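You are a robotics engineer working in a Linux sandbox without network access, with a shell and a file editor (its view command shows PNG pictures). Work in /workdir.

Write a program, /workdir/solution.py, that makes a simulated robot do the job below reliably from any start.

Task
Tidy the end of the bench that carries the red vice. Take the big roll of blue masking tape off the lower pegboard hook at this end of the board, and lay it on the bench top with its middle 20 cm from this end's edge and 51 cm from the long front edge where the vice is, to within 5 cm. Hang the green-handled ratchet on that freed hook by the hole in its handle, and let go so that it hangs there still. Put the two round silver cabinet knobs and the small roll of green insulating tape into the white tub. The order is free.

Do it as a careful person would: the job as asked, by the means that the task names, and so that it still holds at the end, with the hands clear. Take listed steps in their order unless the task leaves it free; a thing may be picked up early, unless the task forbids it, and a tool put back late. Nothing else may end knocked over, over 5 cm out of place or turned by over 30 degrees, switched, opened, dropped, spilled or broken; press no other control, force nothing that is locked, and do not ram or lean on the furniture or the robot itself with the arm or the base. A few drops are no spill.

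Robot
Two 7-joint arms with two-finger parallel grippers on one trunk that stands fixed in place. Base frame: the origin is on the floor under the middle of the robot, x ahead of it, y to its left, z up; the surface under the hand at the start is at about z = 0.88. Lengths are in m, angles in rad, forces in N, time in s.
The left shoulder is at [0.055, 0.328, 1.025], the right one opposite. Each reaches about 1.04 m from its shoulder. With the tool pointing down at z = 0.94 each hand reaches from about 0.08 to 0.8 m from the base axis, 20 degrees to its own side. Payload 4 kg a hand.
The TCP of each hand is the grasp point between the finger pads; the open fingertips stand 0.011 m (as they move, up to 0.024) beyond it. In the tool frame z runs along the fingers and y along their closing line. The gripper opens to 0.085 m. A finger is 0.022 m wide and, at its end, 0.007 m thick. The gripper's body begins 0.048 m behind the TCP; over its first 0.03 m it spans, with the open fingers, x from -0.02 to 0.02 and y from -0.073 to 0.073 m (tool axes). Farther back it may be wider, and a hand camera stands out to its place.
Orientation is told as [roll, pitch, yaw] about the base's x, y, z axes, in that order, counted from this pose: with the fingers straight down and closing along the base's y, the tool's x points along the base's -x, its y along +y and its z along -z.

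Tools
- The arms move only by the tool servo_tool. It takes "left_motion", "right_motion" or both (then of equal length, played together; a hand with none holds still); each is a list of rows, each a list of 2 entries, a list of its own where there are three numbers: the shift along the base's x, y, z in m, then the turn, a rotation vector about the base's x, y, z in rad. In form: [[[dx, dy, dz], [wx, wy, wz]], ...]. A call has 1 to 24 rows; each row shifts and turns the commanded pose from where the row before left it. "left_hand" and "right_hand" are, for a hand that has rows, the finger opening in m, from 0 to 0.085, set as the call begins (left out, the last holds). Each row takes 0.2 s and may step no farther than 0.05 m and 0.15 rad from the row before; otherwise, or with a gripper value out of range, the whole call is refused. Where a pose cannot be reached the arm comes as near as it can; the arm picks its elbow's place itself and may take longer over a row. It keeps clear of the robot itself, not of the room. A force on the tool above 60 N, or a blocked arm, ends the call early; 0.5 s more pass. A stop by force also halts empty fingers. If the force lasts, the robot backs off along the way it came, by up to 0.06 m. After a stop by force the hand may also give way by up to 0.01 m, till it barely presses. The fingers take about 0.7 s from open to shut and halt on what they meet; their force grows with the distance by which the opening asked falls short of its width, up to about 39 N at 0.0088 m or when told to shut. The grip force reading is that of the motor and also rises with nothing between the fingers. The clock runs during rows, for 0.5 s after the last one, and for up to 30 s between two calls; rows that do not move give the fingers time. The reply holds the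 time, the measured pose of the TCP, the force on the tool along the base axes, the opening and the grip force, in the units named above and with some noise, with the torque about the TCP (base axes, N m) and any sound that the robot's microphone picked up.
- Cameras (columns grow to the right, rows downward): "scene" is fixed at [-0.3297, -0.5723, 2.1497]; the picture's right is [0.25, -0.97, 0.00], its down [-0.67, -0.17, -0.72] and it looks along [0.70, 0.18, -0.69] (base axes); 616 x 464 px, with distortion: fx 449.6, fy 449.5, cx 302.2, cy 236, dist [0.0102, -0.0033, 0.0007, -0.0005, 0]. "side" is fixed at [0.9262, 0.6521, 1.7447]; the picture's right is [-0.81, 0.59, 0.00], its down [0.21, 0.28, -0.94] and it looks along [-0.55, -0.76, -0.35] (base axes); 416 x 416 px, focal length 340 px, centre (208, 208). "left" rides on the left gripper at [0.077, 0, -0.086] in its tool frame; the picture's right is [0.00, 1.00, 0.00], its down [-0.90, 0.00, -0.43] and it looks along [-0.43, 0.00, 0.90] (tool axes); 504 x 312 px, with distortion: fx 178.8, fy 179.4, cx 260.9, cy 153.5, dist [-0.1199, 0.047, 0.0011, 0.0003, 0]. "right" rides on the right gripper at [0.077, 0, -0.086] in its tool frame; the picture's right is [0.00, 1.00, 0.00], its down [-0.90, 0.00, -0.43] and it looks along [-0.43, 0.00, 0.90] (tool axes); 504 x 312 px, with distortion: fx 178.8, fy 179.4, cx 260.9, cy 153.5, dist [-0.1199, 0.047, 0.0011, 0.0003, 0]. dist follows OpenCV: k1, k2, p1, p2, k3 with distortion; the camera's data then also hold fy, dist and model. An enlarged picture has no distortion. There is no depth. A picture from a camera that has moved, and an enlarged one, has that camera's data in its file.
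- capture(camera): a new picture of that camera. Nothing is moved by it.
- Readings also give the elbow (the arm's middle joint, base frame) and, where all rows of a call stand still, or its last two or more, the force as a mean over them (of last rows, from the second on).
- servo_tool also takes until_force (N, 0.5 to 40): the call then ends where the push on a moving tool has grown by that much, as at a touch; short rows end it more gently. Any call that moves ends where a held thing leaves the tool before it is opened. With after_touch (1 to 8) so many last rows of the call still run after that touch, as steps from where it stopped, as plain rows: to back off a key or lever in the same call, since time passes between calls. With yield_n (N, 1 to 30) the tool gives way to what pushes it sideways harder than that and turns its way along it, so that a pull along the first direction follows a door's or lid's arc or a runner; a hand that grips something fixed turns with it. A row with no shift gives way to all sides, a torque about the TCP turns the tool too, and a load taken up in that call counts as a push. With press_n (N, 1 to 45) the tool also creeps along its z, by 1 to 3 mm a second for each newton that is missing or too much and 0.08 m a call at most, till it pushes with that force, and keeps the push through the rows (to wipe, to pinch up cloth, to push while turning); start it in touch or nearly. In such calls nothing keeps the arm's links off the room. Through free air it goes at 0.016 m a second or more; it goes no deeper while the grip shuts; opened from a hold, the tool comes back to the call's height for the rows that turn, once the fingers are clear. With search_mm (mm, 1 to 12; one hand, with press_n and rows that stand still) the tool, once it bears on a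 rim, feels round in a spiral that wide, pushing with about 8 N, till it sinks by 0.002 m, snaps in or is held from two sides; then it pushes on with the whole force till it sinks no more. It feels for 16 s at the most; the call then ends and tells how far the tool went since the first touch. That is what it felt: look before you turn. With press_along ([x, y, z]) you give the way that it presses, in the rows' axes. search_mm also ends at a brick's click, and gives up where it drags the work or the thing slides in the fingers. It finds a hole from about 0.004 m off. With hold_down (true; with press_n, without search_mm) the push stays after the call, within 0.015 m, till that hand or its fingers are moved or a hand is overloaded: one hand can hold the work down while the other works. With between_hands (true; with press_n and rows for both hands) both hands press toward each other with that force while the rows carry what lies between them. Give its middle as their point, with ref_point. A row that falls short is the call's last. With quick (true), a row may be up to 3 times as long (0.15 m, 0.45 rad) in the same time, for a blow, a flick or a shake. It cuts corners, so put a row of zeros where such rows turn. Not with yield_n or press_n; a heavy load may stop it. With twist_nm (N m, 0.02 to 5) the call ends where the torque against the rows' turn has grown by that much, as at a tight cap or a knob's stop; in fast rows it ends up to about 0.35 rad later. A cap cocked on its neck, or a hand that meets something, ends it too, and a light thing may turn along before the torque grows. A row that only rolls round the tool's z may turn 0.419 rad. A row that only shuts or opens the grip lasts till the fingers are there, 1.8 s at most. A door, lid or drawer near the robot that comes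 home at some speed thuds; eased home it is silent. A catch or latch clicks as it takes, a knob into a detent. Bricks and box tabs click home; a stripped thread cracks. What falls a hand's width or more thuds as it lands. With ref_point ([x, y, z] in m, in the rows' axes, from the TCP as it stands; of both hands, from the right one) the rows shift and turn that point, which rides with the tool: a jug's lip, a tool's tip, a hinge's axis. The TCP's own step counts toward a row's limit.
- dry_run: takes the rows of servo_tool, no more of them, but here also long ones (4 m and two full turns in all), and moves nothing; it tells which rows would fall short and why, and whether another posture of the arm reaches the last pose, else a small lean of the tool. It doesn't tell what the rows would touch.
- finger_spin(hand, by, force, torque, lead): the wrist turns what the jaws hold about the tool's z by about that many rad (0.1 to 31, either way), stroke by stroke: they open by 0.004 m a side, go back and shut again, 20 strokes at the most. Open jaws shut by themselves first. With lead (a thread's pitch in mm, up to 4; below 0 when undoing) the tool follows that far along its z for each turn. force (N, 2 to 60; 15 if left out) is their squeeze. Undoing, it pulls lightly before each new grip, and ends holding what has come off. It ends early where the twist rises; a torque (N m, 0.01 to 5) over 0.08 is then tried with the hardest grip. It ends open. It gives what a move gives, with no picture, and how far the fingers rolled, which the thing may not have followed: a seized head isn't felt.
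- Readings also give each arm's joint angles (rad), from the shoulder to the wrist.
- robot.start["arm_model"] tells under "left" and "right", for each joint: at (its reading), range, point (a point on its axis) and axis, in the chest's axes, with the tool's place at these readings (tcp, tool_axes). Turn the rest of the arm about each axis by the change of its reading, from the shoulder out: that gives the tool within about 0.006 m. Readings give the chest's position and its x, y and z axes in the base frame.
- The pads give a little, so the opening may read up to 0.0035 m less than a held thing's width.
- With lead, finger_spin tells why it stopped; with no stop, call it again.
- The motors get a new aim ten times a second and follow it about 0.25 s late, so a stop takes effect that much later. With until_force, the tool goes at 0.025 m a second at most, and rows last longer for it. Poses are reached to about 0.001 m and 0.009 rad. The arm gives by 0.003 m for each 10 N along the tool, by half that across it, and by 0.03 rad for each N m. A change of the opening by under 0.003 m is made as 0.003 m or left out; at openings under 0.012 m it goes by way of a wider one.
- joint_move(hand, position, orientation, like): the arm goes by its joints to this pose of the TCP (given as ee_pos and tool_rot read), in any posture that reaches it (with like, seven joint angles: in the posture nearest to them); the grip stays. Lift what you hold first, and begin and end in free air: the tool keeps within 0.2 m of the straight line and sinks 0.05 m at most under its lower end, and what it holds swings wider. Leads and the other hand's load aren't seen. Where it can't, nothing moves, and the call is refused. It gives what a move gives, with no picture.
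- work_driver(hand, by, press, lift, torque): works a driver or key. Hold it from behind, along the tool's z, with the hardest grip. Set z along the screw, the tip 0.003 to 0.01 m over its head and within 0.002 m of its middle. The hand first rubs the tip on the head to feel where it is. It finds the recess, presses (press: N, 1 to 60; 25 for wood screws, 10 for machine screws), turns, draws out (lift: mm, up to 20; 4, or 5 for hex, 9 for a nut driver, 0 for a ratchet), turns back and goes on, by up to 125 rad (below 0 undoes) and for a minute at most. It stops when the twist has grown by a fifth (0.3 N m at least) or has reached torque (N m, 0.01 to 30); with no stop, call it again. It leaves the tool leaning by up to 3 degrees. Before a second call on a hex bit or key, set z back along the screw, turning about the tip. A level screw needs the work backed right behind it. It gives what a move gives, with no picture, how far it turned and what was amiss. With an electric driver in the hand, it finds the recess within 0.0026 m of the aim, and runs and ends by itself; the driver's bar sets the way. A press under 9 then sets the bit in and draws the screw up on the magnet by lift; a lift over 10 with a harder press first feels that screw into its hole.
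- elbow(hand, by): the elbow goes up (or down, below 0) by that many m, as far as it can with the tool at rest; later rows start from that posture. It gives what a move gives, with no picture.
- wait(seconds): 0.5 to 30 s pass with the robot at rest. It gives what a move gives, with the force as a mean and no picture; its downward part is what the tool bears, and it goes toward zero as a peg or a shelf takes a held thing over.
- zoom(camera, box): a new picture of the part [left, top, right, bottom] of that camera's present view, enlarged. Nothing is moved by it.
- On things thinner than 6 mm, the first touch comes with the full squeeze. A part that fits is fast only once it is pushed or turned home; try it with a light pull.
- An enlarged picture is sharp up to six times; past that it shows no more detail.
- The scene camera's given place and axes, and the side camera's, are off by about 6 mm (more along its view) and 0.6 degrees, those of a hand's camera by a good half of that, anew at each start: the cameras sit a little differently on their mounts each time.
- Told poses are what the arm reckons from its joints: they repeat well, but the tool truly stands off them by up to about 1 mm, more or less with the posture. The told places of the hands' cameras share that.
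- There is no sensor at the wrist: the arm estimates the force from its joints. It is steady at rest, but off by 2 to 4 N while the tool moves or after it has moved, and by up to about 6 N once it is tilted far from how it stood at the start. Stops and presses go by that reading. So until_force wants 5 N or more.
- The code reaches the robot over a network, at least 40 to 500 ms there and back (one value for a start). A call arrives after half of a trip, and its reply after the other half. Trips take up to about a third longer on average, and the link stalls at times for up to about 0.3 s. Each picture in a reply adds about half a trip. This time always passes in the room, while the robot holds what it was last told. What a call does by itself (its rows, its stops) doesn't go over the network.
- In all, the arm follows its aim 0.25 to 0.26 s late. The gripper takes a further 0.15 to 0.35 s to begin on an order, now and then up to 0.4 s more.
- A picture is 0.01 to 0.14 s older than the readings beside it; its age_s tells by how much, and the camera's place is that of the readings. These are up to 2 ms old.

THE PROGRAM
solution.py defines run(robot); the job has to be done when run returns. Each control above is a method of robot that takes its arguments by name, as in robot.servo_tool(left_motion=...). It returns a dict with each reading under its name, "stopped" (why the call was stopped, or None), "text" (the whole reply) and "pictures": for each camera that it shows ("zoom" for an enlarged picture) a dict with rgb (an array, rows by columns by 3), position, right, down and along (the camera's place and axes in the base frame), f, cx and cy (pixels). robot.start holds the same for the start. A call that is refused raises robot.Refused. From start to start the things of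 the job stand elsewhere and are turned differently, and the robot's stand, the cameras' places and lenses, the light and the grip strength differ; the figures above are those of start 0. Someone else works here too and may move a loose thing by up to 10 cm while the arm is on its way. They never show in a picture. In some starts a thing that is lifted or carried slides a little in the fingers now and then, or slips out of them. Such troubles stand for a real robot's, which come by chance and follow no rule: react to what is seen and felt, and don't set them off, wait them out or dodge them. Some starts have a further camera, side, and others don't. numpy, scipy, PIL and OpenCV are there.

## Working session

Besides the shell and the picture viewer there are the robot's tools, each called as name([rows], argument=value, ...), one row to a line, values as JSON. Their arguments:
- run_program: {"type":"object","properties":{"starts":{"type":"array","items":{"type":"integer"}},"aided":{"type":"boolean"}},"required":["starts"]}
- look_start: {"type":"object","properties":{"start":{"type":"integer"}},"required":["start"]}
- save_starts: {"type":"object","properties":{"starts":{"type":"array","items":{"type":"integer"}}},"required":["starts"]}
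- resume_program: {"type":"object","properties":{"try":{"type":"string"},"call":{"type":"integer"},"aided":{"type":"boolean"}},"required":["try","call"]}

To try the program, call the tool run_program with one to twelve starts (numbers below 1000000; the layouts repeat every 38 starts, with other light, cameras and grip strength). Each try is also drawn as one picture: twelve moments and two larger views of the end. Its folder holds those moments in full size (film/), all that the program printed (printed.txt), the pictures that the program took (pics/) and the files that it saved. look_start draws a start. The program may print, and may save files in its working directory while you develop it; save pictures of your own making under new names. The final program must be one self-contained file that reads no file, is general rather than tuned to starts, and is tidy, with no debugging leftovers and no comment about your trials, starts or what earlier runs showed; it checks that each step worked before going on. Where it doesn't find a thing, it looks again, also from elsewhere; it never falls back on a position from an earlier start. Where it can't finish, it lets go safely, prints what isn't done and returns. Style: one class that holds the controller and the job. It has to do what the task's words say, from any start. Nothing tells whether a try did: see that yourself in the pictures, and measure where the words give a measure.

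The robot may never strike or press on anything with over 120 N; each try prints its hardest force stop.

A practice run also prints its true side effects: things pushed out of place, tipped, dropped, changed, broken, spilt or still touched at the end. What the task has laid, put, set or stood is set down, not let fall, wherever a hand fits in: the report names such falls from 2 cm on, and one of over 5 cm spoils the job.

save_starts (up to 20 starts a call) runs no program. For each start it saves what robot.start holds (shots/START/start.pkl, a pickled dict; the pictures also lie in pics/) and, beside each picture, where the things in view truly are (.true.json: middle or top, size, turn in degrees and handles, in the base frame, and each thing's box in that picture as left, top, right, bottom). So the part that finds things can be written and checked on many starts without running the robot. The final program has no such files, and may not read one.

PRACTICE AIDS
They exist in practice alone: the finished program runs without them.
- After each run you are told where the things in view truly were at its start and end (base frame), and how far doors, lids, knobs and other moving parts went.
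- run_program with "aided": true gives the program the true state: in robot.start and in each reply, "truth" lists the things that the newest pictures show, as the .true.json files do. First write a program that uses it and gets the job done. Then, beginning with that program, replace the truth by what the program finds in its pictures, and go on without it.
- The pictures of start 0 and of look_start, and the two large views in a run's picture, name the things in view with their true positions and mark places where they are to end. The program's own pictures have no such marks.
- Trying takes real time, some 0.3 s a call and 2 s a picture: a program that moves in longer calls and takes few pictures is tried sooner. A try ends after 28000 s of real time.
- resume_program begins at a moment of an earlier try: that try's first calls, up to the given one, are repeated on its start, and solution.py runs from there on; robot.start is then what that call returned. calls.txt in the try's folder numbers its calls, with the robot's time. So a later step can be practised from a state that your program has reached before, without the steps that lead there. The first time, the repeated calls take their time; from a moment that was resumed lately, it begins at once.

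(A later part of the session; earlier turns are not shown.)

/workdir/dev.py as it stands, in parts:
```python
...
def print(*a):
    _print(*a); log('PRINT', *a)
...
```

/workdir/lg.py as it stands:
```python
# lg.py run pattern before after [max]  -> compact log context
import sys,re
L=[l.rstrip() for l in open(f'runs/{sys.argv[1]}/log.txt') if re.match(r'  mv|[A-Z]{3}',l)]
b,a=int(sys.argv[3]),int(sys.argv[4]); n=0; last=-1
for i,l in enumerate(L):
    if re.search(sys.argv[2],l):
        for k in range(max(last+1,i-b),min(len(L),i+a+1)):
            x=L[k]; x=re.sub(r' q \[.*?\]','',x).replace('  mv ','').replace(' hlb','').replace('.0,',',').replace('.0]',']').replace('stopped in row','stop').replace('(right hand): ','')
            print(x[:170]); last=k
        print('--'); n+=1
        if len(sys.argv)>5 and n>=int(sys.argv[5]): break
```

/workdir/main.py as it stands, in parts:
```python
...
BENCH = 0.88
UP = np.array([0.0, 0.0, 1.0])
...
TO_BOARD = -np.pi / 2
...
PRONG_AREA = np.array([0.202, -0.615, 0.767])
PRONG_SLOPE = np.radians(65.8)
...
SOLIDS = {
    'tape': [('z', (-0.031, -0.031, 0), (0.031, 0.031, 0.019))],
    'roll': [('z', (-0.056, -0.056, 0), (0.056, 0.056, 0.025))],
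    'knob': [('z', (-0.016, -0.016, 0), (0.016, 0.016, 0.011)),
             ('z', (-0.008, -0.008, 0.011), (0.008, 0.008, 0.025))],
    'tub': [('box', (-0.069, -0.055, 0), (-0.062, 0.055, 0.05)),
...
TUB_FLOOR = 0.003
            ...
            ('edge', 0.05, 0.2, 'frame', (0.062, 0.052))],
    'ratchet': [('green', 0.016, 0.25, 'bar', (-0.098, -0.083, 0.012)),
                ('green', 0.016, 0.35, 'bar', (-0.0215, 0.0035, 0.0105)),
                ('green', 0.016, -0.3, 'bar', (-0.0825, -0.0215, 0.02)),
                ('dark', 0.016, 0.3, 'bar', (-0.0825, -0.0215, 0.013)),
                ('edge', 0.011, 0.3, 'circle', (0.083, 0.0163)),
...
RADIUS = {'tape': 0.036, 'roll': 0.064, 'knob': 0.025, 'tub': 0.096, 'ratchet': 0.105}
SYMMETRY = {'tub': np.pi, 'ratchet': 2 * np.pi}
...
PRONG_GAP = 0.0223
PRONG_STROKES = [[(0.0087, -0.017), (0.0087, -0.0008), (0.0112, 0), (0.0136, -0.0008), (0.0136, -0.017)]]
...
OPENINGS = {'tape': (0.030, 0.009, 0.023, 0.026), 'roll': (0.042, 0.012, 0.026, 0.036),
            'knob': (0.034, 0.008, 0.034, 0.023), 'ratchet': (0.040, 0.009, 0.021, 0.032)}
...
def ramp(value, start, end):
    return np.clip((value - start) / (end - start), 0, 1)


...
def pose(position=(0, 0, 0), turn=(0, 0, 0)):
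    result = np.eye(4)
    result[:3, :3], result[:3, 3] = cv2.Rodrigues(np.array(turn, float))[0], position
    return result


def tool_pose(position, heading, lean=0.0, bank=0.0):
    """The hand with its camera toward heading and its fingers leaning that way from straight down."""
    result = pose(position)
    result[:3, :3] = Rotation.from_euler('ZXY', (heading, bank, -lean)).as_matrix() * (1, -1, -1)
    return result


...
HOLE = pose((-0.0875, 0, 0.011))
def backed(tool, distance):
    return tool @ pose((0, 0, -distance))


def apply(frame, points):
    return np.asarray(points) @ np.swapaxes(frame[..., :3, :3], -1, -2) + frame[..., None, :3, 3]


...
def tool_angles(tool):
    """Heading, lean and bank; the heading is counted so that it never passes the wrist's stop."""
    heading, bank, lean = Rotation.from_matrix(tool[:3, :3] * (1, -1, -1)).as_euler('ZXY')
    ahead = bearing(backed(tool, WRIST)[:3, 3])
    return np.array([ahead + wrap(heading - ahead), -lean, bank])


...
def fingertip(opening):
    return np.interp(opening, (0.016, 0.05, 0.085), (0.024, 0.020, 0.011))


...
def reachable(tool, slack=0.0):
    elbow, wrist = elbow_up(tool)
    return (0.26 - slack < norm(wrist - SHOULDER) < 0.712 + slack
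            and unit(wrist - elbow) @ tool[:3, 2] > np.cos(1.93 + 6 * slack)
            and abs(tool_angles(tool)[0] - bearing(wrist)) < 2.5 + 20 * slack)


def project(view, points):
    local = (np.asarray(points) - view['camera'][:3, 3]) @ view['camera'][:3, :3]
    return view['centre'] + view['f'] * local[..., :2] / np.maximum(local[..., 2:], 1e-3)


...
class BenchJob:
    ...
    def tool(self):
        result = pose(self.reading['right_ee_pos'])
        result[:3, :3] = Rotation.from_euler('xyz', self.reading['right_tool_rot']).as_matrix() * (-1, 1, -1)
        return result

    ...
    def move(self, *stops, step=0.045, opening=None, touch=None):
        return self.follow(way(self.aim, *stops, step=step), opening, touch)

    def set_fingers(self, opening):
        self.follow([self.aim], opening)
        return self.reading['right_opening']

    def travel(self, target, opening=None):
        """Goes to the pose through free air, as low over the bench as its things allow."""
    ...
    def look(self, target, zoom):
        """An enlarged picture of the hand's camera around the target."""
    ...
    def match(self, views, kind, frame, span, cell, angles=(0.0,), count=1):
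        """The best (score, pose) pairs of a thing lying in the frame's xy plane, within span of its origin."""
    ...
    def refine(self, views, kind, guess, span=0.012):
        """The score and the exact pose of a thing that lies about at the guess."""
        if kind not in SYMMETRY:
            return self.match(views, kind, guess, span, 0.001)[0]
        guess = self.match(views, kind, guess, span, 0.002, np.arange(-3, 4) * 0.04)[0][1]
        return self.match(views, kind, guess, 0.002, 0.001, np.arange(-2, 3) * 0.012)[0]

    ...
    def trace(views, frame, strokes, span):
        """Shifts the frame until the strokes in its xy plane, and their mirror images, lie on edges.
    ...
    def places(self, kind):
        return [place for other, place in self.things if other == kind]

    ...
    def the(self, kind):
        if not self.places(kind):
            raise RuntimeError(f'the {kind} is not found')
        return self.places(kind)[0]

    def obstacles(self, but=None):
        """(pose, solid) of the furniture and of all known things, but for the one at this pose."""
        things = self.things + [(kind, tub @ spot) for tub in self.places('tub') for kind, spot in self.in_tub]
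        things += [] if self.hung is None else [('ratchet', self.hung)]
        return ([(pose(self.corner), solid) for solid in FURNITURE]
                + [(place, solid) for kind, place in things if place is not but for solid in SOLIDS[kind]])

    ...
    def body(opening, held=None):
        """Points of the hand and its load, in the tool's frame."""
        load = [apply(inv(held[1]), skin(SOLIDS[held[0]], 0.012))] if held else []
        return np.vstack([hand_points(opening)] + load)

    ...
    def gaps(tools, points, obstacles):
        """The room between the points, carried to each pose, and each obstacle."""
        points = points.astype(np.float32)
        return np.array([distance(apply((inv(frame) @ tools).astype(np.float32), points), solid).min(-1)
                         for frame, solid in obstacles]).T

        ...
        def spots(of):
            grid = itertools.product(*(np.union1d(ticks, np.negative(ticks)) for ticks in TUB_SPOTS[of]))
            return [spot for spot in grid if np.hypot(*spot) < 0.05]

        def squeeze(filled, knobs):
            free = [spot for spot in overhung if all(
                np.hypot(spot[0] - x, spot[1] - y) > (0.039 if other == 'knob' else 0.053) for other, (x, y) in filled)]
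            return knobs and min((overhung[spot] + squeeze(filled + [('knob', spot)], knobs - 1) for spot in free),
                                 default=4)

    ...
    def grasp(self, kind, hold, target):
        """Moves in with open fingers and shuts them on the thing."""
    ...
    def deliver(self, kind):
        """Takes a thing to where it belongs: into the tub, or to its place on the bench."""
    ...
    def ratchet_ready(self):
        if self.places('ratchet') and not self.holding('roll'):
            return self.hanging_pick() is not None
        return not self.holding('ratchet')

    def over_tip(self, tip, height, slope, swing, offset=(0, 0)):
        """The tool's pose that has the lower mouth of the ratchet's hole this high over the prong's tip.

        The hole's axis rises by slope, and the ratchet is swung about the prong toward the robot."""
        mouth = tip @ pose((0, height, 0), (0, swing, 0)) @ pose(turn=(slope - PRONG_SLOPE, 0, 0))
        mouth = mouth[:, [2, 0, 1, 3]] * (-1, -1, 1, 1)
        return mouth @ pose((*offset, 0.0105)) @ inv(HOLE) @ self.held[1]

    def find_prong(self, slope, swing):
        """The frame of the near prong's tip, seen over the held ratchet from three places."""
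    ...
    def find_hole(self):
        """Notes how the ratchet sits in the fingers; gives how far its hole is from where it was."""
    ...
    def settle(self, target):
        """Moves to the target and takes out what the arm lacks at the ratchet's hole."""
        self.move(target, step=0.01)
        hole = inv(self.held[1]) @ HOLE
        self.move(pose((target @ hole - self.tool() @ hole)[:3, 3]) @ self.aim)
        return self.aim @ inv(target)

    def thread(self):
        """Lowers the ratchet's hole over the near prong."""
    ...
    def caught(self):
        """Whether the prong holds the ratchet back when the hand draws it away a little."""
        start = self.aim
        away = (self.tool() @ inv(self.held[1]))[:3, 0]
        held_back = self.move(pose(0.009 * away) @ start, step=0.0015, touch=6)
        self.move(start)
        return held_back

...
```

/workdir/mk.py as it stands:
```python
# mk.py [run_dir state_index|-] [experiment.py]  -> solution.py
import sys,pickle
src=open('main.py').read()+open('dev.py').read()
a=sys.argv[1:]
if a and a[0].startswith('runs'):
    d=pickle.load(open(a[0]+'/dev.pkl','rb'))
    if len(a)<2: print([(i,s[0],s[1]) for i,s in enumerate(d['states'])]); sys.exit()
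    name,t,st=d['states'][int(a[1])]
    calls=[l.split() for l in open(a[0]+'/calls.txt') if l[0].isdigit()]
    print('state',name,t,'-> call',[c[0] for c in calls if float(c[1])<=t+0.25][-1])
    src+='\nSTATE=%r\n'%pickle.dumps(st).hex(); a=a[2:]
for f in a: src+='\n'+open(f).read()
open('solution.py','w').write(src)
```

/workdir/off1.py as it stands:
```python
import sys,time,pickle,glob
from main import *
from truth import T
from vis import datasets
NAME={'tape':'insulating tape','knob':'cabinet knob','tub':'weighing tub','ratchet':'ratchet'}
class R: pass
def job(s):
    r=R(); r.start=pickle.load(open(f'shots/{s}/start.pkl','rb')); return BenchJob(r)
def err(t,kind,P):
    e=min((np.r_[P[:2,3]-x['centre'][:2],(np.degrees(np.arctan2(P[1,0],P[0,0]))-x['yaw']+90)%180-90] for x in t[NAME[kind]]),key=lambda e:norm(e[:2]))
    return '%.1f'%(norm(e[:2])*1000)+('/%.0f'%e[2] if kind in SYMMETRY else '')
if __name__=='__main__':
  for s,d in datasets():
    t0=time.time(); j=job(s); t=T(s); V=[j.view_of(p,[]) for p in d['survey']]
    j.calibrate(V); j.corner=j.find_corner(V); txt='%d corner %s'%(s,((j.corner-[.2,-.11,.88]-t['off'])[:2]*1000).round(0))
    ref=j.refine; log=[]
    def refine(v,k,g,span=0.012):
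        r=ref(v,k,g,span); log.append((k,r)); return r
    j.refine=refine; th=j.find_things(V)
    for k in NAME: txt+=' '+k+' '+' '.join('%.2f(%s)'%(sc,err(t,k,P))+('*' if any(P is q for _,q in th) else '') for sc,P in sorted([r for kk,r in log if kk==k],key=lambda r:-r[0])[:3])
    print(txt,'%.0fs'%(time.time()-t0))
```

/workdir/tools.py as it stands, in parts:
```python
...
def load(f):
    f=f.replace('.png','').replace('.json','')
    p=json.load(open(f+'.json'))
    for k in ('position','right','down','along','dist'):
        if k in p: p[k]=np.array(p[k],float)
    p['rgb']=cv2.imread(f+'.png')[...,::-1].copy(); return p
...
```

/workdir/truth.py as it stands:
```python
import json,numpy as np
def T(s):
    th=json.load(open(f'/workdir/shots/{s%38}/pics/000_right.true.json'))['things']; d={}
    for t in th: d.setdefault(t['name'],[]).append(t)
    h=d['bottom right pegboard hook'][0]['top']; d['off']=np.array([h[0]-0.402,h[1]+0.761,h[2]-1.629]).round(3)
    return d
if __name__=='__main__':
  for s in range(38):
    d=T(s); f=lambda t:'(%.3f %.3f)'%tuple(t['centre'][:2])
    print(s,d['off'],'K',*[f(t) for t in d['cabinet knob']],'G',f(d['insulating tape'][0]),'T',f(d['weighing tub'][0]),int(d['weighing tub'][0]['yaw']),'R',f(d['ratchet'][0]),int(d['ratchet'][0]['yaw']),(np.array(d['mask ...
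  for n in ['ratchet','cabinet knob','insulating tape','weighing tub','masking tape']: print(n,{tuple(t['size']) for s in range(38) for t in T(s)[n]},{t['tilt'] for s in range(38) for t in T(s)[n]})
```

```bash
cd /workdir && python3 lg.py 028_start15 'touched something' 7 0; python3 lg.py 028_start4 'TRACE cap' 0 1 1 | head -3;  python3 lg.py 028_start4 'STEP pick ratchet' 0 7 | tail -9; cat tools.py; python3 - <<'E'
import pickle,numpy as np,cv2
from main import *
def draw(v,frame,kind,col):
    im=v['im']
    for sh,lo,hi in SOLIDS[kind]:
        P=apply(frame,[(lo[0],lo[1],hi[2]),(hi[0],lo[1],hi[2]),(hi[0],hi[1],hi[2]),(lo[0],hi[1],hi[2])])
        cv2.polylines(im,[project(v,P).round().astype(np.int32)],True,col,1)
out=[]
for r,i in (('028_start2',41),('028_start2',11),('028_start7',90),('028_start8',39)):
    d=pickle.load(open(f'runs/{r}/dev.pkl','rb')); v=d['views'][i]; v['im']=v['rgb'].copy(); k,p=v['spot']; draw(v,p,k,(0,255,255)); out.append(cv2.resize(v['im'],(630,390)))
cv2.imwrite('tmp.png',np.vstack([np.hstack(out[:2]),np.hstack(out[2:])])[...,::-1])
E
```

```text
STEP deliver tape t 30.6
STEP pick tape t 30.6
t=55.7 (0.7419 -0.2280 1.0042) [-15, 20, 0] err [ 0.2  0.6 -0.1] w 0.03 F [-2.7, 0.2, 0.1] el 1.34
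SPOT tape view 10 score 0.93 (0.7932 -0.2186 0.8800) yaw -15.0 shift [2.2 0.4]
t=60.6 (0.7768 -0.2344 0.9232) [-15, 20, 1] err [-0.3  2.6 12.8] w 0.03 F [-0.6, -0.5, 0.1] el 1.30 stop 3 the force on the tool changed by as much as was asked; the
t=61.4 (0.7767 -0.2344 0.9235) [-15, 20, 1] err [-0.1  0.   0.3] w 0.03 F [-0.7, -0.5, 0.1] el 1.30
t=62.4 (0.7416 -0.2290 1.0048) [-15, 20, 0] err [-0.1 -0.4  0.5] w 0.03 F [-1.6, -0.5, -0.1] el 1.34
PRINT Trouble: the fingers touched something on their way to the tape.
--
TRACE cap view 90 2.66 (0.3897 -0.6663 1.6885) shift [-2.2  9.  16.2]
t=614.1 (0.3899 -0.5928 1.6249) [-89, 79, -0] err [-1.1 16.7  1.1] w 0.0164 F [1.8, -3.8, -3.8] el 1.40  clock: 614.1
--
STEP pick ratchet t 693.3
t=696.5 (0.5030 -0.4723 0.9630) [-89, 55, 0] err [-0.3 -0.2  0.1] w 0.0399 F [0.8, -2, -2.1] el 1.37
SPOT ratchet view 101 score 1.13 (0.5041 -0.5820 0.8800) yaw 93.2 shift [-0.9 -1.1]
t=702.6 (0.5019 -0.5553 0.9055) [-87, 55, -0] err [-0.7 -0.2  0. ] w 0.0395 F [1.3, -2.1, -0.8] el 1.35
t=704.0 (0.5028 -0.5543 0.9063) [-87, 55, 0] err [0.2 0.8 0.8] w 0.0164 F [2.8, -1.9, 0] el 1.35
t=706.8 (0.5010 -0.4742 0.9627) [-87, 55, 0] err [-0.3 -1.  -0.2] w 0.0164 F [1.4, -3.2, -3] el 1.38
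STEP thread  t 706.8
t=711.0 (0.4521 -0.5568 1.5673) [-90, 85, 0] err [-0.9 -1.6  0.9] w 0.0164 F [2.7, -4.8, -4.1] el 1.42
--
import numpy as np, cv2, glob, sys
def mos(L,n,size=None):
    if size: L=[cv2.resize(x,size,interpolation=cv2.INTER_AREA) for x in L]
    h=max(x.shape[0] for x in L); w=max(x.shape[1] for x in L)
    L=[np.pad(x,((0,h-x.shape[0]),(0,w-x.shape[1]),(0,0))) for x in L]
    while len(L)%n: L.append(np.zeros_like(L[0]))
    return np.vstack([np.hstack(L[i:i+n]) for i in range(0,len(L),n)])
def lab(f):
    im=cv2.imread(f); cv2.putText(im,f.split('/')[-1][:-4],(3,14),0,0.45,(0,255,255),1); return im
if __name__=='__main__':
    out,n=sys.argv[1],int(sys.argv[2])
    cv2.imwrite(out,mos([lab(f) for f in sys.argv[3:]],n))
import json
def load(f):
    f=f.replace('.png','').replace('.json','')
    p=json.load(open(f+'.json'))
    for k in ('position','right','down','along','dist'):
        if k in p: p[k]=np.array(p[k],float)
    p['rgb']=cv2.imread(f+'.png')[...,::-1].copy(); return p
def tri(obs):
    from lib import ray,unit,proj
    A=np.zeros((3,3)); b=np.zeros(3)
    for p,uv in obs:
        d=unit(ray(p,uv)); M=np.eye(3)-np.outer(d,d); A+=M; b+=M@p['position']
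    X=np.linalg.solve(A,b); return X,[np.round(proj(p,X)-uv,1) for p,uv in obs]
def rect(p,O,e1,e2,r1,r2,res,grid=None,gamma=0.7):
    from lib import proj
    a=np.arange(r1[0],r1[1],res); b=np.arange(r2[0],r2[1],res)
    X=np.asarray(O)+a[None,:,None]*np.asarray(e1)+b[:,None,None]*np.asarray(e2)
    uv=proj(p,X).astype('float32'); im=cv2.remap(p['rgb'][...,::-1].copy(),uv[...,0],uv[...,1],cv2.INTER_LINEAR)
    im=(255*(im/255.)**gamma).astype('uint8')
    if grid:
        for v in np.arange(np.ceil(r2[0]/grid)*grid,r2[1],grid):
            y=int(round((v-r2[0])/res)); im[min(y,len(b)-1),::3]=(0,255,255); cv2.putText(im,'%d'%round(v*1000),(0,y),0,0.35,(0,255,255))
        for v in np.arange(np.ceil(r1[0]/grid)*grid,r1[1],grid):
            x=int(round((v-r1[0])/res)); im[::3,min(x,len(a)-1)]=(0,255,255); cv2.putText(im,'%d'%round(v*1000),(x,len(b)-3),0,0.35,(0,255,255))
    return im
```

View /workdir/tmp.png

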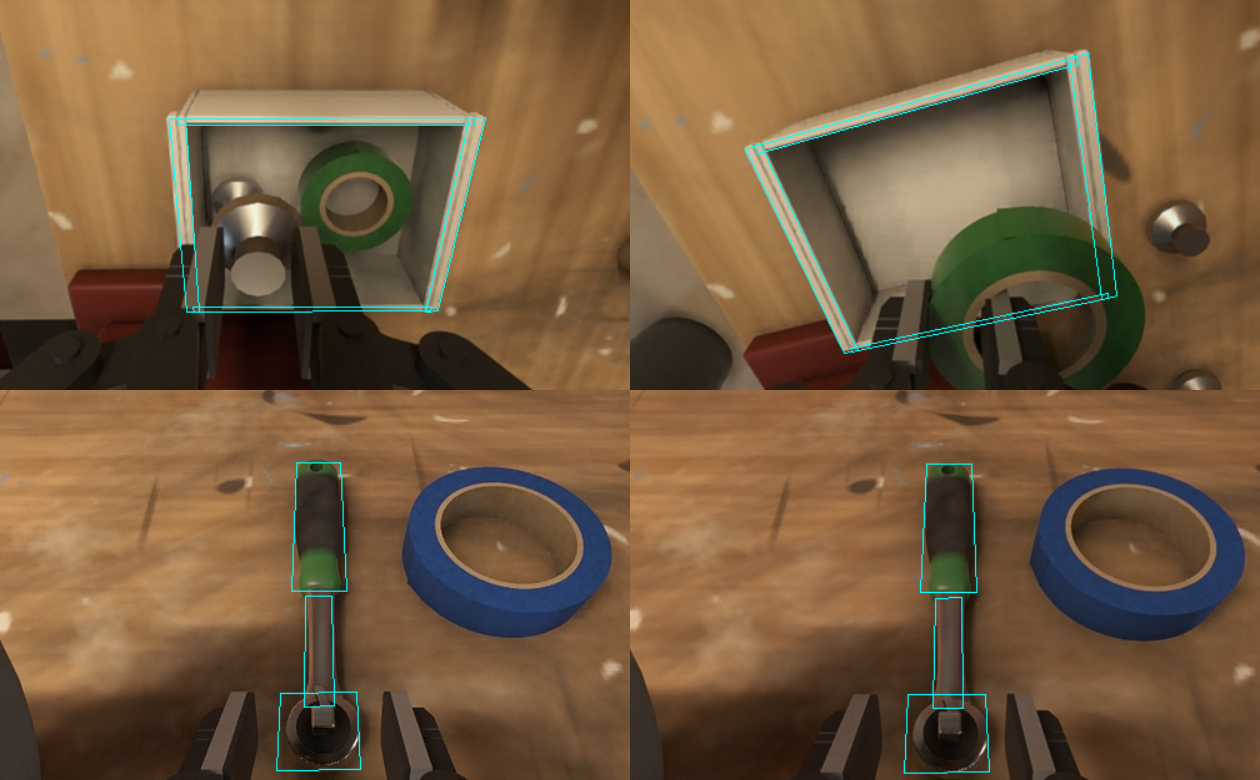

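```bash
cd /workdir && cat > off3.py <<'E'
# offline: re-score all 'spot' views
import pickle,glob,sys
import main
from main import *
from off1 import job
j=job(0)
kinds=sys.argv[1].split(',')
for f in sorted(sum([glob.glob(f'runs/{r}_start*/dev.pkl') for r in sys.argv[2:]],[])):
    d=pickle.load(open(f,'rb')); j.cast=d['cast']; j.corner=d['corner']; out=[]
    for i,v in enumerate(d['views']):
        if 'spot' in v and v['spot'][0] in kinds:
            k,p=v['spot']; s0,p0=j.match([v],k,p,0.002,0.001)[0]; s1,p1=j.refine([v],k,p,0.03)
            e=(inv(p)@p1); out.append('%d:l%d %.2f/%.2f(%d,%d,%.0f)'%(i,np.degrees(tool_angles(v['tool'])[1]),s0,s1,*(e[:2,3]*1000).round(),np.degrees(np.arctan2(e[1,0],e[0,0]))))
    print(f[5:16],*out)
E
python3 off3.py ratchet 028; sed -i "s/('green', 0.016,/('green', 0.0195,/; s/('dark', 0.016,/('dark', 0.0195,/" main.py; echo; python3 off3.py ratchet 028; python3 off3.py tub 028
```

```text
028_start1/ 22:l0 0.86/0.87(4,-1,1) 23:l0 0.82/0.82(-2,-1,0) 28:l55 0.98/1.06(-5,2,1)
028_start15 33:l0 1.07/1.07(-2,0,0) 34:l0 1.04/1.09(0,2,2) 39:l55 1.01/1.03(-2,-3,-2)
028_start2/ 75:l0 0.86/0.86(1,0,0) 76:l0 0.88/0.90(3,0,-1) 81:l55 1.03/1.11(-5,1,2)
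028_start3/ 22:l0 0.79/0.79(1,0,-0) 23:l0 0.86/0.88(2,0,-2) 28:l55 0.96/1.04(-6,0,2) 39:l55 1.02/1.05(-2,2,3)
028_start4/ 80:l0 0.82/0.82(2,-1,-1) 81:l0 0.83/0.85(-3,1,1) 86:l55 1.00/1.11(-5,1,3) 100:l44 1.03/1.11(5,1,1) 101:l54 1.09/1.13(-1,1,2)
028_start5/ 44:l-17 0.83/0.88(3,0,1) 55:l0 0.85/0.85(2,1,-1) 56:l0 0.83/0.84(1,-1,1) 70:l55 1.04/1.07(-3,1,2)
028_start7/ 84:l-17 0.82/0.93(5,-1,1) 85:l-17 0.84/0.84(1,-1,-1) 90:l55 0.85/1.10(-9,2,3) 101:l54 1.09/1.12(-1,1,2)
028_start8/ 22:l0 0.85/0.87(3,0,-1) 33:l0 0.86/0.87(3,1,-1) 34:l0 0.87/0.87(1,0,0) 39:l54 0.92/1.08(-7,2,2) 50:l55 1.05/1.08(-3,2,2)

028_start1/ 22:l0 0.84/0.85(4,0,0) 23:l0 0.81/0.81(-2,-1,0) 28:l55 1.06/1.11(-4,2,2)
028_start15 33:l0 1.08/1.08(-1,0,0) 34:l0 1.05/1.09(1,1,2) 39:l55 1.02/1.09(1,-2,-2)
028_start2/ 75:l0 0.84/0.84(1,0,0) 76:l0 0.86/0.88(3,0,-1) 81:l55 1.11/1.15(-4,1,2)
028_start3/ 22:l0 0.77/0.77(1,0,-0) 23:l0 0.84/0.86(2,0,-2) 28:l55 1.06/1.09(-4,-2,0) 39:l55 1.09/1.09(1,0,0)
028_start4/ 80:l0 0.80/0.80(2,-1,-1) 81:l0 0.81/0.84(-3,1,1) 86:l55 1.09/1.15(-4,1,3) 100:l44 0.94/1.11(5,1,1) 101:l54 1.09/1.15(0,1,2)
028_start5/ 44:l-17 0.79/0.84(3,0,1) 55:l0 0.83/0.83(2,1,-1) 56:l0 0.81/0.82(1,-1,1) 70:l55 1.09/1.11(-1,0,1)
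028_start7/ 84:l-17 0.83/0.89(5,-1,1) 85:l-17 0.79/0.79(1,-1,-1) 90:l55 0.97/1.12(-7,2,3) 101:l54 1.11/1.15(0,1,2)
028_start8/ 22:l0 0.83/0.85(3,0,-1) 33:l0 0.84/0.85(3,1,-1) 34:l0 0.86/0.86(1,0,0) 39:l54 1.02/1.10(-5,1,2) 50:l55 1.07/1.08(-1,2,1)
028_start1/ 11:l0 1.07/1.07(0,-1,-0) 13:l0 1.07/1.07(0,-1,-0) 15:l-14 1.14/1.14(-1,0,-0) 17:l-14 1.12/1.12(-1,0,-0) 19:l0 1.03/1.03(0,0,-0) 21:l0 1.03/1.03(0,-1,-0)
028_start15 22:l19 1.16/1.16(0,0,0) 24:l19 1.14/1.14(0,0,0) 26:l0 1.10/1.10(0,1,0) 28:l0 1.12/1.12(0,1,0) 30:l14 1.01/1.01(-2,0,0) 32:l14 1.04/1.04(-1,0,0)
028_start2/ 11:l0 1.09/1.14(0,4,1) 13:l0 1.10/1.11(0,4,-0) 26:l0 1.19/1.19(1,0,0) 28:l0 1.19/1.19(0,0,0) 41:l0 0.99/1.03(-1,12,-1) 52:l0 1.00/1.03(0,11,-0) 63:l0 0.99/1.02(0,12,-1)
028_start3/ 11:l11 1.14/1.14(0,0,-1) 13:l11 1.08/1.08(-1,0,-0) 15:l-14 1.02/1.02(-1,0,-0) 17:l-14 1.02/1.02(-2,0,-0) 19:l14 1.02/1.02(1,-1,-0) 21:l14 0.99/0.99(1,-1,-0)
028_start4/ 11:l11 1.15/1.15(-1,1,0) 13:l11 1.16/1.16(0,2,1)
028_start5/ 22:l0 1.15/1.16(0,-3,0) 24:l0 1.12/1.12(0,-2,0) 37:l0 1.15/1.16(-2,1,1) 39:l0 1.18/1.19(-2,1,1) 41:l14 1.08/1.09(-2,-1,1) 43:l14 1.07/1.07(-1,-1,1)
028_start7/ 22:l11 1.01/1.01(0,0,0) 24:l11 1.01/1.01(0,0,0) 48:l0 1.12/1.12(1,0,-0) 50:l0 1.08/1.08(1,0,-0)
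028_start8/ 11:l0 1.11/1.11(0,0,0) 13:l0 1.08/1.08(0,0,0) 15:l0 1.14/1.14(-1,0,0) 17:l0 1.15/1.15(-1,0,0) 19:l14 1.01/1.02(0,-1,1) 21:l14 1.00/1.00(0,-3,0)
```

```bash
cd /workdir && nproc && cat > ed.py <<'E'
class Ed:
    def __init__(s,f='main.py'): s.f=f; s.s=open(f).read()
    def rep(s,a,b,n=1):
        assert s.s.count(a)==n,(a,s.s.count(a)); s.s=s.s.replace(a,b)
    def between(s,a,b,new):
        i=s.s.index(a); j=s.s.index(b,i); s.s=s.s[:i]+new+s.s[j:]
    def save(s): open(s.f,'w').write(s.s)
E
python3 - <<'E'
from ed import Ed
e=Ed()
e.rep("""    'knob': [('z', (-0.016, -0.016, 0), (0.016, 0.016, 0.011)),
             ('z', (-0.008, -0.008, 0.011), (0.008, 0.008, 0.025))],""","""    'knob': [('z', (-0.016, -0.016, 0), (0.016, 0.016, 0.012)),
             ('z', (-0.011, -0.011, 0.012), (0.011, 0.011, 0.025))],""")
e.rep("""TUB_SPOTS = {'tape': ((0, 0.012, 0.025), (0, 0.008, 0.016)),
             'knob': ((0, 0.015, 0.03, 0.041), (0, 0.01, 0.02, 0.031))}""","""TUB_SPOTS = {'tape': ((0, 0.014, 0.027), (0, 0.008, 0.016)),
             'knob': ((0, 0.015, 0.027, 0.041), (0, 0.017, 0.031))}
RELEASE_HEIGHTS = (0, 0.005, 0.011, 0.017)""")
e.rep("'knob': (0.034, 0.008, 0.034, 0.023)","'knob': (0.041, 0.026, 0.036, 0.037)")
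e.between("        leans, grips = {","    @staticmethod\n    def turned","""        leans, width, grips = {
            'tape': ((0, 0.2, -0.2, 0.35, -0.35), 0.017, [(0, 0.022, 0.005, 0), (0, -0.022, 0.005, 0)]),
            'roll': ((0.3, 0), 0.018, [(0, 0.047, 0.005, 0), (0, -0.047, 0.005, 0)]),
            'knob': ((0, 0.25, -0.25, 0.5, -0.5), 0.032, [(0, 0, 0.0025, 0)]),
            'ratchet': ((0, 0.3, -0.3), 0.016, [(0.0275, 0, 0.0035, 0), (0.0275, 0, 0.0035, np.pi)]),
        }[kind]
        return [pose((x, y, z), heading * UP)
                @ backed(tool_pose((0.01 * np.sin(lean), 0, 0.011 * abs(np.sin(lean))), 0, lean), fingertip(width))
                for lean in leans for x, y, z, heading in grips]

""")
e.between("        return [(tub @ pose((x, y, TUB_FLOOR))","    def bench_places","""        costs = {(x, y): squeeze(filled + [(kind, (x, y))], knobs) - 25 * np.hypot(x, y) for x, y in spots(kind)}
        return [(tub @ pose((x, y, TUB_FLOOR + height)), cost + 60 * height)
                for (x, y), cost in costs.items() for height in RELEASE_HEIGHTS]

""")
e.rep("""        score, seen = self.refine([view], kind, place, 0.03)
        return seen if""","""        there, beside = self.match([view], kind, place, 0.001, 0.001)[0], self.refine([view], kind, place, 0.03)
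        score, seen = beside if beside[0] > there[0] + 0.15 else there
        return seen if""")
e.rep("""        self.move(target, pose(-0.004 * UP) @ target, touch=6)
""","""        floor = BENCH + TUB_FLOOR * (tub is not None)
        self.move(target, pose(-0.004 * UP * (place[2, 3] < floor + 0.001)) @ target, touch=6)
""")
e.rep("""        seen = self.spot(kind, place)
        if seen is None:
            raise RuntimeError(f'the {kind} is not seen where""","""        seen = self.spot(kind, pose((floor - place[2, 3]) * UP) @ place)
        if seen is None:
            raise RuntimeError(f'the {kind} is not seen where""")
e.rep("self.reading['right_opening'] + 0.007))","self.reading['right_opening'] + 0.005))")
e.between("    def over_tip(","    def find_prong(",'''    def over_tip(self, height, slope, swing, offset=(0, 0)):
        """The tool's pose that has the middle of the ratchet's hole this high over the prong's tip.

        The hole's axis rises by slope, and crosses the prong's halfway along the part that is in the hole.
        The ratchet is swung about the prong toward the robot."""
        below = np.clip((height + 0.008) / 2, 0, 0.008)
        crossing = self.tip @ pose((0, height - below, 0), (0, swing, 0)) @ pose(turn=(slope - PRONG_SLOPE, 0, 0))
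        crossing = crossing[:, [2, 0, 1, 3]] * (-1, -1, 1, 1)
        return crossing @ pose((*offset, below)) @ inv(HOLE) @ self.held[1]

    def stance(self):
        """The slope and swing at which the arm reaches over the prong with the hole best in line with it."""
        stances = sorted(itertools.product(np.radians((62, 60, 58, 56)), np.radians(range(0, 45, 5))),
                         key=lambda stance: stance[1] - 6 * stance[0])
        return next((s for s in stances if reachable(self.over_tip(0.022, *s), -0.004)), stances[-1])

''')
e.between("    def find_prong(","    def find_hole(",'''    def find_prong(self):
        """Notes the frame of the near prong's tip, seen over the held ratchet from three places."""
        guess, views = pose(self.corner + PRONG_AREA, (PRONG_SLOPE, 0, 0)), []
        self.tip = guess
        stand = self.over_tip(0.01, np.radians(60), self.stance()[1]) @ pose((-0.05, 0, -0.055))
        while not reachable(pose((0.05, 0, 0)) @ stand):
            stand = pose((-0.01, 0, 0)) @ stand
        for shift in ((0.05, 0, 0), (-0.05, 0, 0), (0, 0, 0.01)):
            self.travel(pose(shift) @ stand)
            views.append(self.look(guess[:3, 3] - 0.008 * UP, 6))
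        strength, prongs = self.trace(views, guess, PRONG_STROKES, (0.007, 0.007, 0.012))
        if strength < 1.3:
            raise RuntimeError("the hook's prongs are not found")
        self.tip = prongs @ pose((-PRONG_GAP / 2, 0, 0))

''')
e.between("    def thread(self):","    def caught(self):",'''    def thread(self):
        """Lowers the ratchet's hole over the near prong, as far as the prong's tip is straight."""
        self.find_prong()
        self.find_hole()
        slope, swing = self.stance()
        for offset in ((0, 0), (0.0025, 0), (-0.0025, 0), (0, 0.0025), (0, -0.0025)):
            self.move(backed(self.over_tip(0.022, slope, swing), 0.04))
            self.find_hole()
            self.move(self.over_tip(0.02, slope, swing, offset), step=0.02)
            self.find_hole()
            lack = self.settle(self.over_tip(0.013, slope, swing, offset))
            self.move(lack @ self.over_tip(0.002, slope, swing, offset), step=0.003)
            hold = self.held[1]
            if self.find_hole() @ self.tip[:3, 1] < 0.003:
                self.held = ('ratchet', hold)
                self.move(lack @ self.over_tip(-0.009, slope, swing, offset), step=0.003)
                self.find_hole()
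                self.held = ('ratchet', hold)
                if self.caught():
                    self.move(lack @ self.over_tip(-0.012, np.radians(53), swing), step=0.003, touch=8)
                    self.find_hole()
                    return
            self.move(self.over_tip(0.022, slope, swing), step=0.01)
        raise RuntimeError('the hole does not go over the prong')

''')
e.save()
E
cat > off2.py <<'E'
import os
os.environ['OMP_NUM_THREADS']=os.environ['OPENBLAS_NUM_THREADS']='1'
from off1 import *
from multiprocessing import Pool
def world(s):
    j=job(s%38); t=T(s); j.corner=np.array([.2,-.11,.88])+t['off']
    j.things=[(k,pose((*x['centre'][:2],BENCH),np.radians(x['yaw'])*UP*(k in SYMMETRY))) for k in NAME for x in t[NAME[k]]]
    return j
def mingap(j,tool,pts,obs,out):
    g=np.min([j.gaps((pose(out*b)@tool)[None],pts,obs)[0] for b in np.linspace(0,1,21)],0); return '%.0f#%d%s'%(g.min()*1000,g.argmin(),'v'*int(out[2]>0.0999))
def sim(j,kinds=('tape','knob','knob','ratchet')):
    txt=[]
    def pick(kind,place,hold,st,out):
        txt.append('| %s l%d g%s'%(kind[0],np.degrees(tool_angles(st@hold)[1]),mingap(j,st@hold,j.body(OPENINGS[kind][0]),j.obstacles(place),out)))
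        j.things=[x for x in j.things if x[1] is not place]; j.held=(kind,hold)
    def put(dst,out,tub=None):
        kind,hold=j.held; txt.append(mingap(j,dst@hold,j.body(OPENINGS[kind][3],j.held),j.obstacles(),out)); j.held=None
        if tub is None: j.things.append((kind,dst)); return
        spot=inv(tub)@dst; txt.append('(%d %d %d)'%tuple((spot[:3,3]*1000).round()-(0,0,3))); spot[2,3]=TUB_FLOOR; j.in_tub.append((kind,spot))
    j.pick=pick; j.put=put
    for kind in kinds:
        try: j.deliver(kind)
        except RuntimeError as e: txt.append('| !!'+str(e))
    if 'ratchet' in kinds: txt.append('' if j.ratchet_ready() else '!!notready')
    return ' '.join(txt)
def one(s):
    t0=time.time(); return '%d %s %.0fs'%(s,sim(world(s)),time.time()-t0)
if __name__=='__main__':
  with Pool(os.cpu_count()) as p:
    for r in p.imap(one,list(map(int,sys.argv[1:])) or range(38)): print(r,flush=True)
E
timeout 550 python3 off2.py 0 2 4 7 11 15 18 20
```

```text
2
0 | t l11 g18#1 4#17 (-27 8 0) | k l0 g14#2v 6#16v (41 0 11) | k l14 g49#1 6#15v (15 -31 17) | r l17 g12#14 39#9  40s
2 | t l0 g36#18v 4#17v (-27 8 0) | k l-14 g23#15 1#17 (41 -17 0) | k l0 g62#1v 1#20v (15 31 17) | r l0 g45#9v 36#9v  45s
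4 | t l11 g87#18 4#17 (-27 -8 0) | k l14 g55#14 6#18v (15 31 17) | k l14 g12#1 1#20 (27 -17 0) | r l0 g40#1v 36#9v  29s
7 | t l0 g56#20v 4#18v (27 -8 0) | k l-14 g95#12 1#18 (-41 17 0) | k l-14 g96#0 1#20 (-15 -31 17) | r l-17 g9#9 52#9  36s
11 | t l-20 g31#21 4#19 (14 -8 0) | k l0 g120#12v 3#17v (-41 -17 5) | k l0 g20#1v -1#16v (-27 31 11) | r l17 g-2#9 34#9  43s
15 | t l20 g26#18 12#20 (-14 -8 0) | k l14 g19#2 1#17v (41 -17 0) | k l0 g21#9v 1#14v (27 31 5) | r l0 g114#1v 114#1v  35s
18 | t l-20 g22#17 2#20 (0 -16 0) | k l0 g33#1v 1#18v (-41 17 5) | k l-28 g64#17 -2#20 (0 -17 17) | r l0 g65#9v 36#9v  39s
20 | t l-20 g23#0 -1#20 (27 16 0) | k l0 g2#9v -1#18v (-27 31 0) | k l-14 g47#17 -1#15 (-27 -31 11) | r l0 g69#1v 36#9v  43s
```

```bash
cd /workdir && python3 - <<'E'
from ed import Ed
e=Ed()
e.rep("RELEASE_HEIGHTS = (0, 0.005, 0.011, 0.017)","RELEASE_HEIGHTS = (0, 0.005, 0.01, 0.015)")
e.between("        def squeeze(filled, knobs):","        overhung = {}","""        def squeeze(filled, knobs):
            if not knobs:
                return 0
            costs = [4]
            for spot, overhang in overhung.items():
                room = min(np.hypot(spot[0] - x, spot[1] - y) - RADIUS[other] for other, (x, y) in filled)
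                if room > 0.014:
                    costs.append(overhang + ramp(room, 0.028, 0.014) + squeeze(filled + [('knob', spot)], knobs - 1))
            return min(costs)

""")
e.rep("overhung[x, y] = min(3, np.exp((0.015 - room) / 0.012))","overhung[x, y] = min(3, np.exp((0.015 - room) / 0.012)) + 0.5 * (abs(x) > 0.03)")
e.rep("cost + 60 * height","cost + 80 * height")
e.rep("""        if (self.tool() - target)[2, 3] > (0.014 if tub is None else 0.022):""","""        if (self.tool() @ inv(hold))[2, 3] - floor > (0.014 if tub is None else 0.022):""")
e.save()
E
python3 mk.py runs/028_start4; python3 mk.py runs/028_start1; nohup python3 off2.py > off2.txt 2>&1 &
cat > e.py <<'E'
def EXPERIMENT(j):
    j.reading=j.robot.wait(seconds=0.5); j.aim=j.tool()
    def tr(tag):
        r=j.robot.capture(camera='right'); th=r['truth']; th=th['things'] if isinstance(th,dict) else th
        t=[t for t in th if t['name']=='ratchet']
        print(tag,t and (t[0]['centre'],t[0]['tilt'],t[0]['yaw']))
    place=j.the('ratchet')
    for x in (0.027,0.036,0.045):
        H=tool_pose((x,0,0.0255),np.pi,np.radians(55)); T=place@H
        j.travel(backed(T,0.1),0.04); j.grasp('ratchet',H,T); j.move(backed(T,0.1),step=0.02)
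        print(x,'low',(j.find_hole()*1000).round(1))
        j.move(tool_pose((0.42,-0.45,1.3),TO_BOARD,np.radians(60)),tool_pose((0.42,-0.5,1.55),TO_BOARD,np.radians(85)))
        print(x,'high',(j.find_hole()*1000).round(1))
        j.robot.wait(seconds=20); print(x,'later',(j.find_hole()*1000).round(1))
        j.move(backed(T,0.1)); print(x,'down',(j.find_hole()*1000).round(1)); j.move(T,touch=10); j.held=None; j.set_fingers(0.04); j.move(backed(T,0.1)); tr('put')
E
```

```text
[(0, 'deliver tape', 37.0), (1, 'pick tape', 37.0), (2, 'put ', 69.5), (3, 'deliver knob', 83.1), (4, 'pick knob', 83.1), (5, 'deliver knob', 140.5), (6, 'pick knob', 140.5), (7, 'deliver knob', 205.6), (8, 'pick knob', 205.6), (9, 'deliver knob', 279.3), (10, 'pick knob', 279.3), (11, 'deliver knob', 348.2), (12, 'pick knob', 348.2), (13, 'deliver knob', 420.4), (14, 'pick knob', 420.4), (15, 'deliver ratchet', 487.6), (16, 'pick ratchet', 487.6), (17, 'put ', 519.6), (18, 'unhook_roll ', 541.1), (19, 'deliver roll', 565.5), (20, 'put ', 565.5), (21, 'hang_ratchet ', 580.6), (22, 'pick ratchet', 585.1), (23, 'thread ', 599.3), (24, 'deliver ratchet', 659.0), (25, 'put ', 659.0), (26, 'hang_ratchet ', 687.3), (27, 'pick ratchet', 693.3), (28, 'thread ', 706.8), (29, 'seat ', 737.6), (30, 'end', 807.5)]
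[(0, 'deliver tape', 30.7), (1, 'pick tape', 30.7), (2, 'put ', 70.2), (3, 'deliver knob', 82.1), (4, 'pick knob', 82.1), (5, 'put ', 98.4), (6, 'deliver knob', 111.5), (7, 'pick knob', 111.5), (8, 'put ', 129.2), (9, 'deliver ratchet', 143.3), (10, 'pick ratchet', 143.3), (11, 'put ', 162.4), (12, 'unhook_roll ', 179.8), (13, 'deliver roll', 201.9), (14, 'put ', 201.9), (15, 'hang_ratchet ', 214.4), (16, 'pick ratchet', 218.4), (17, 'thread ', 230.7), (18, 'seat ', 256.8), (19, 'deliver ratchet', 331.2), (20, 'deliver ratchet', 379.9), (21, 'deliver ratchet', 433.1), (22, 'deliver ratchet', 481.9), (23, 'deliver ratchet', 526.8), (24, 'hang_ratchet ', 575.1), (25, 'hang_ratchet ', 625.6), (26, 'hang_ratchet ', 677.0), (27, 'hang_ratchet ', 726.5), (28, 'hang_ratchet ', 773.0), (29, 'end', 832.8)]
```

```bash
cd /workdir && python3 mk.py runs/028_start4 22 e.py
```

```text
state pick ratchet 585.1 -> call 225
```

resume_program(try="runs/028_start4", call=225, aided=true)

```text
start 4: the program ran to its end; ended at 600 s after 7 calls; force stops 0; side effects: ratchet is still touched; picture: runs/029_start4/film.png
truly, at the start (base frame, m): masking tape middle [0.402, -0.794, 1.591], turned -11.0 degrees; ratchet middle [0.439, -0.361, 0.896], turned -135.0 degrees; bottom right pegboard hook top [0.402, -0.761, 1.629], turned 180.0 degrees; insulating tape middle [0.599, -0.154, 0.889], turned -118.0 degrees; weighing tub inside top [0.753, -0.268, 0.883], turned 97.0 degrees; cabinet knob middle [0.231, -0.399, 0.892], turned 2.0 degrees; cabinet knob middle [0.225, -0.304, 0.892], turned -5.0 degrees; vice jaw middle [0.34, -0.097, 0.958], slid to 0.0 (shut 0.0, open 0.064); vice screw handle middle [0.316, -0.007, 0.93], turned to 0.0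 degrees (shut 0.0, open 3840.0); bench grinder wheels middle [0.77, -0.43, 1.005], turned to 0.0 degrees (shut 0.0, open 180.0); weighing tub middle [0.753, -0.268, 0.905], turned 97.0 degrees
truly, at the end (base frame, m): 
truly, parts that move: vice jaw slides from 0 (shut) to 64 (open) mm: 0 at the start, 0 to 0 on the way, 0 at the end; vice screw handle turns from 0 (shut) to 3840 (open) degrees: 0 at the start, 0 to 0 on the way, 0 at the end; bench grinder wheels turns from 0 (shut) to 180 (open) degrees: 0 at the start, 0 to 0 on the way, 0 at the end
Traceback (most recent call last):
  File "solution.py", line 1186, in run
    try: (EXPERIMENT or Dev.work)(job)
         ~~~~~~~~~~~~~~~~~~~~~~~~^^^^^
  File "solution.py", line 1202, in EXPERIMENT
    print(x,'low',(j.find_hole()*1000).round(1))
                   ~~~~~~~~~~~^^
  File "solution.py", line 977, in find_hole
    raise RuntimeError("the ratchet's handle is not where it should be in the hand")
RuntimeError: the ratchet's handle is not where it should be in the hand
```

```bash
cd /workdir && cat off2.txt
```

```text
0 | t l11 g18#1 4#17 (-27 0 0) | k l-14 g28#2 1#17 (41 -17 0) | k l28 g17#1 -1#16v (15 31 0) | r l17 g12#14 39#9  33s
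1 | t l0 g26#0v 4#18v (27 0 0) | k l-14 g28#0 1#17 (-41 -17 0) | k l0 g7#2v 1#13v (-27 31 5) | r l0 g86#1v 36#9v  34s
2 | t l0 g36#18v 4#17v (-27 0 0) | k l-14 g23#15 1#17 (41 -17 0) | k l0 g62#1v 1#14v (27 31 5) | r l0 g45#9v 36#9v  35s
3 | t l11 g18#6 4#18v (27 0 0) | k l-14 g13#2 4#15 (-27 -17 0) | k l14 g119#19 -1#16v (-27 31 0) | r l0 g16#9v 56#8v  28s
4 | t l11 g87#18 4#17 (-27 0 0) | k l14 g55#14 4#16 (27 -17 0) | k l14 g12#1 3#20v (15 31 15) | r l0 g40#1v 36#9v  22s
5 | t l0 g23#17v 4#17v (-27 0 0) | k l-14 g5#2 1#17 (41 -17 0) | k l14 g5#1v -1#16v (15 31 0) | r l-17 g10#9 52#9  34s
6 | t l11 g13#8 4#18v (27 0 0) | k l0 g22#9v 3#17v (-41 -17 5) | k l0 g31#17v 1#13v (-27 31 5) | r l0 g123#1v 36#9v  33s
7 | t l0 g27#6v 4#17v (-27 0 0) | k l14 g97#14 1#18 (41 17 0) | k l0 g76#1v 1#14v (27 -31 5) | r l-17 g9#9 52#9  38s
8 | t l0 g47#17v 4#18v (27 0 0) | k l-14 g22#9 1#17 (-41 -17 0) | !!there is no room to move the knob | r l0 g83#16v 36#9v  30s
9 | t l0 g58#6v 4#17v (-27 0 0) | k l14 g30#21 1#18 (41 17 0) | k l0 g20#0v -1#15v (15 -31 0) | r l-17 g33#15 96#15  29s
10 | t l0 g43#6v 4#17v (-27 0 0) | k l-28 g10#9 1#18 (41 17 0) | k l-28 g7#1 -1#15v (15 -31 0) | r l-17 g40#13 33#12v  26s
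11 | t l-20 g31#21 4#18 (27 -8 0) | k l0 g120#12v 3#17v (-41 -17 5) | k l0 g20#1v -1#16v (-27 31 10) | r l17 g-2#9 34#9  29s
12 | t l0 g55#18v 4#17v (-27 0 0) | k l14 g16#2 1#18 (41 17 0) | k l0 g83#19v 1#14v (27 -31 5) | r l0 g48#15v 36#9v  35s
13 | t l0 g79#1v 4#18v (27 0 0) | k l-14 g8#9 1#17v (-41 -17 0) | k l0 g83#13v 1#13v (-27 31 5) | r l0 g30#9v 20#12v  41s
14 | t l0 g17#1v 4#18v (27 0 0) | k l-14 g24#9 1#18 (-41 17 0) | k l0 g54#15v 1#13v (-27 -31 5) | r l0 g62#14v 55#12v  41s
15 | t l20 g30#18 4#18v (27 0 0) | k l-14 g19#2 1#18v (-41 17 0) | k l0 g21#9v -1#15v (-15 -31 0) | r l0 g114#1v 114#1v  24s
16 | t l-11 g42#13 4#17 (-27 0 0) | k l0 g35#1v 3#17v (41 -17 5) | k l14 g20#1 3#20v (15 31 15) | r l17 g34#9 34#9  36s
17 | t l0 g61#6v 4#18v (27 0 0) | k l14 g49#14 1#18 (-41 17 0) | k l0 g53#1v -1#15v (-15 -31 0) | !!there is no room to move the ratchet !!notready 38s
18 | t l-20 g22#17 2#20 (0 -16 0) | k l0 g33#1v 1#18v (-41 17 5) | k l-14 g83#17 -1#16 (0 31 15) | r l0 g65#9v 36#9v  36s
19 | t l0 g28#2v 4#18v (27 8 0) | k l-14 g2#0 1#17v (-41 -17 0) | k l28 g43#19 2#20 (-27 31 15) | r l0 g93#14v 58#9v  31s
20 | t l-20 g23#0 -1#20 (27 16 0) | k l0 g2#9v -1#18v (-27 31 0) | k l-14 g47#17 -1#15 (-27 -31 10) | r l0 g69#1v 36#9v  32s
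21 | t l0 g33#2v 4#18v (27 0 0) | k l-14 g75#15 1#17 (-41 -17 0) | k l0 g90#17v -1#16v (-15 31 0) | r l0 g15#15v 58#9v  30s
22 | t l-11 g33#17 4#17 (-27 0 0) | k l0 g14#9v 3#17v (41 -17 5) | k l0 g18#2v 1#14v (27 31 5) | r l0 g107#9v 36#9v  26s
23 | t l0 g20#1v 4#17v (-27 0 0) | k l-14 g27#19 1#18 (41 17 0) | k l0 g25#17v -1#15v (15 -31 0) | r l0 g21#13v 58#9v  27s
24 | t l-20 g20#3 -1#20 (-27 16 0) | k l-14 g20#0 -1#18 (27 31 10) | k l28 g50#17 -2#14 (41 0 5) | r l17 g16#9 34#9  24s
25 | t l0 g46#6v 4#18v (27 0 0) | k l0 g23#2v 3#17v (-41 -17 5) | k l0 g70#1v 1#13v (-27 31 5) | r l0 g110#9v 36#9v  27s
26 | !!there is no room to move the tape | k l-14 g38#22 6#18 (0 -31 0) | k l0 g12#2v 12#14v (0 17 0) | r l0 g119#9v 36#9v  16s
27 | t l0 g30#6v 4#18v (27 0 0) | k l14 g19#21 1#18 (-41 17 0) | k l0 g25#0v -1#15v (-15 -31 0) | r l0 g36#13v 56#9v  26s
28 | t l0 g33#18v 4#17v (-27 0 0) | k l-14 g24#21 1#18v (41 17 0) | k l14 g26#17 2#14 (27 -31 15) | r l-17 g120#13 37#12  27s
29 | t l0 g40#18v 4#17v (-27 0 0) | k l28 g20#19 1#18 (41 17 0) | k l28 g32#17 -1#15v (15 -31 0) | r l0 g61#13v 36#9v  26s
30 | t l0 g24#6v 4#17v (-27 0 0) | k l28 g9#9 -1#18v (27 31 0) | k l-14 g6#1 0#20 (27 -17 5) | r l0 g115#1v 36#9v  20s
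31 | t l20 g22#17 4#18v (27 0 0) | k l0 g18#0v 3#17v (-41 -17 5) | k l0 g77#17v 1#13v (-27 31 5) | r l-17 g24#9 52#9  25s
32 | t l-20 g33#19 1#19 (-14 -16 0) | k l0 g155#21v 3#17v (41 -17 5) | k l-28 g30#0 0#16v (27 31 0) | r l0 g25#9v 36#9v  27s
33 | t l0 g47#3v 4#17v (-27 0 0) | k l14 g34#17 1#18 (41 17 0) | k l0 g9#1v -1#15v (15 -31 0) | r l0 g54#14v 58#9v  27s
34 | t l0 g24#0v 4#17v (-27 0 0) | k l14 g16#1 1#18 (41 17 0) | k l0 g72#1v -1#15v (15 -31 0) | r l0 g66#14v 68#15v  27s
35 | t l11 g27#19 4#17 (-27 0 0) | k l-14 g34#15 1#17 (41 -17 0) | k l14 g51#17 2#14 (27 31 15) | r l0 g62#9v 36#9v  27s
36 | t l0 g13#2v 4#18v (27 0 0) | k l14 g14#21 1#18 (-41 17 0) | k l0 g43#19v -1#15v (-15 -31 0) | r l0 g39#13v 58#9v  27s
37 | t l11 g70#3 4#18 (27 0 0) | k l0 g21#0v 3#17v (-41 -17 5) | k l0 g32#9v 1#13v (-27 31 5) | r l0 g97#14v 58#9v  27s
```

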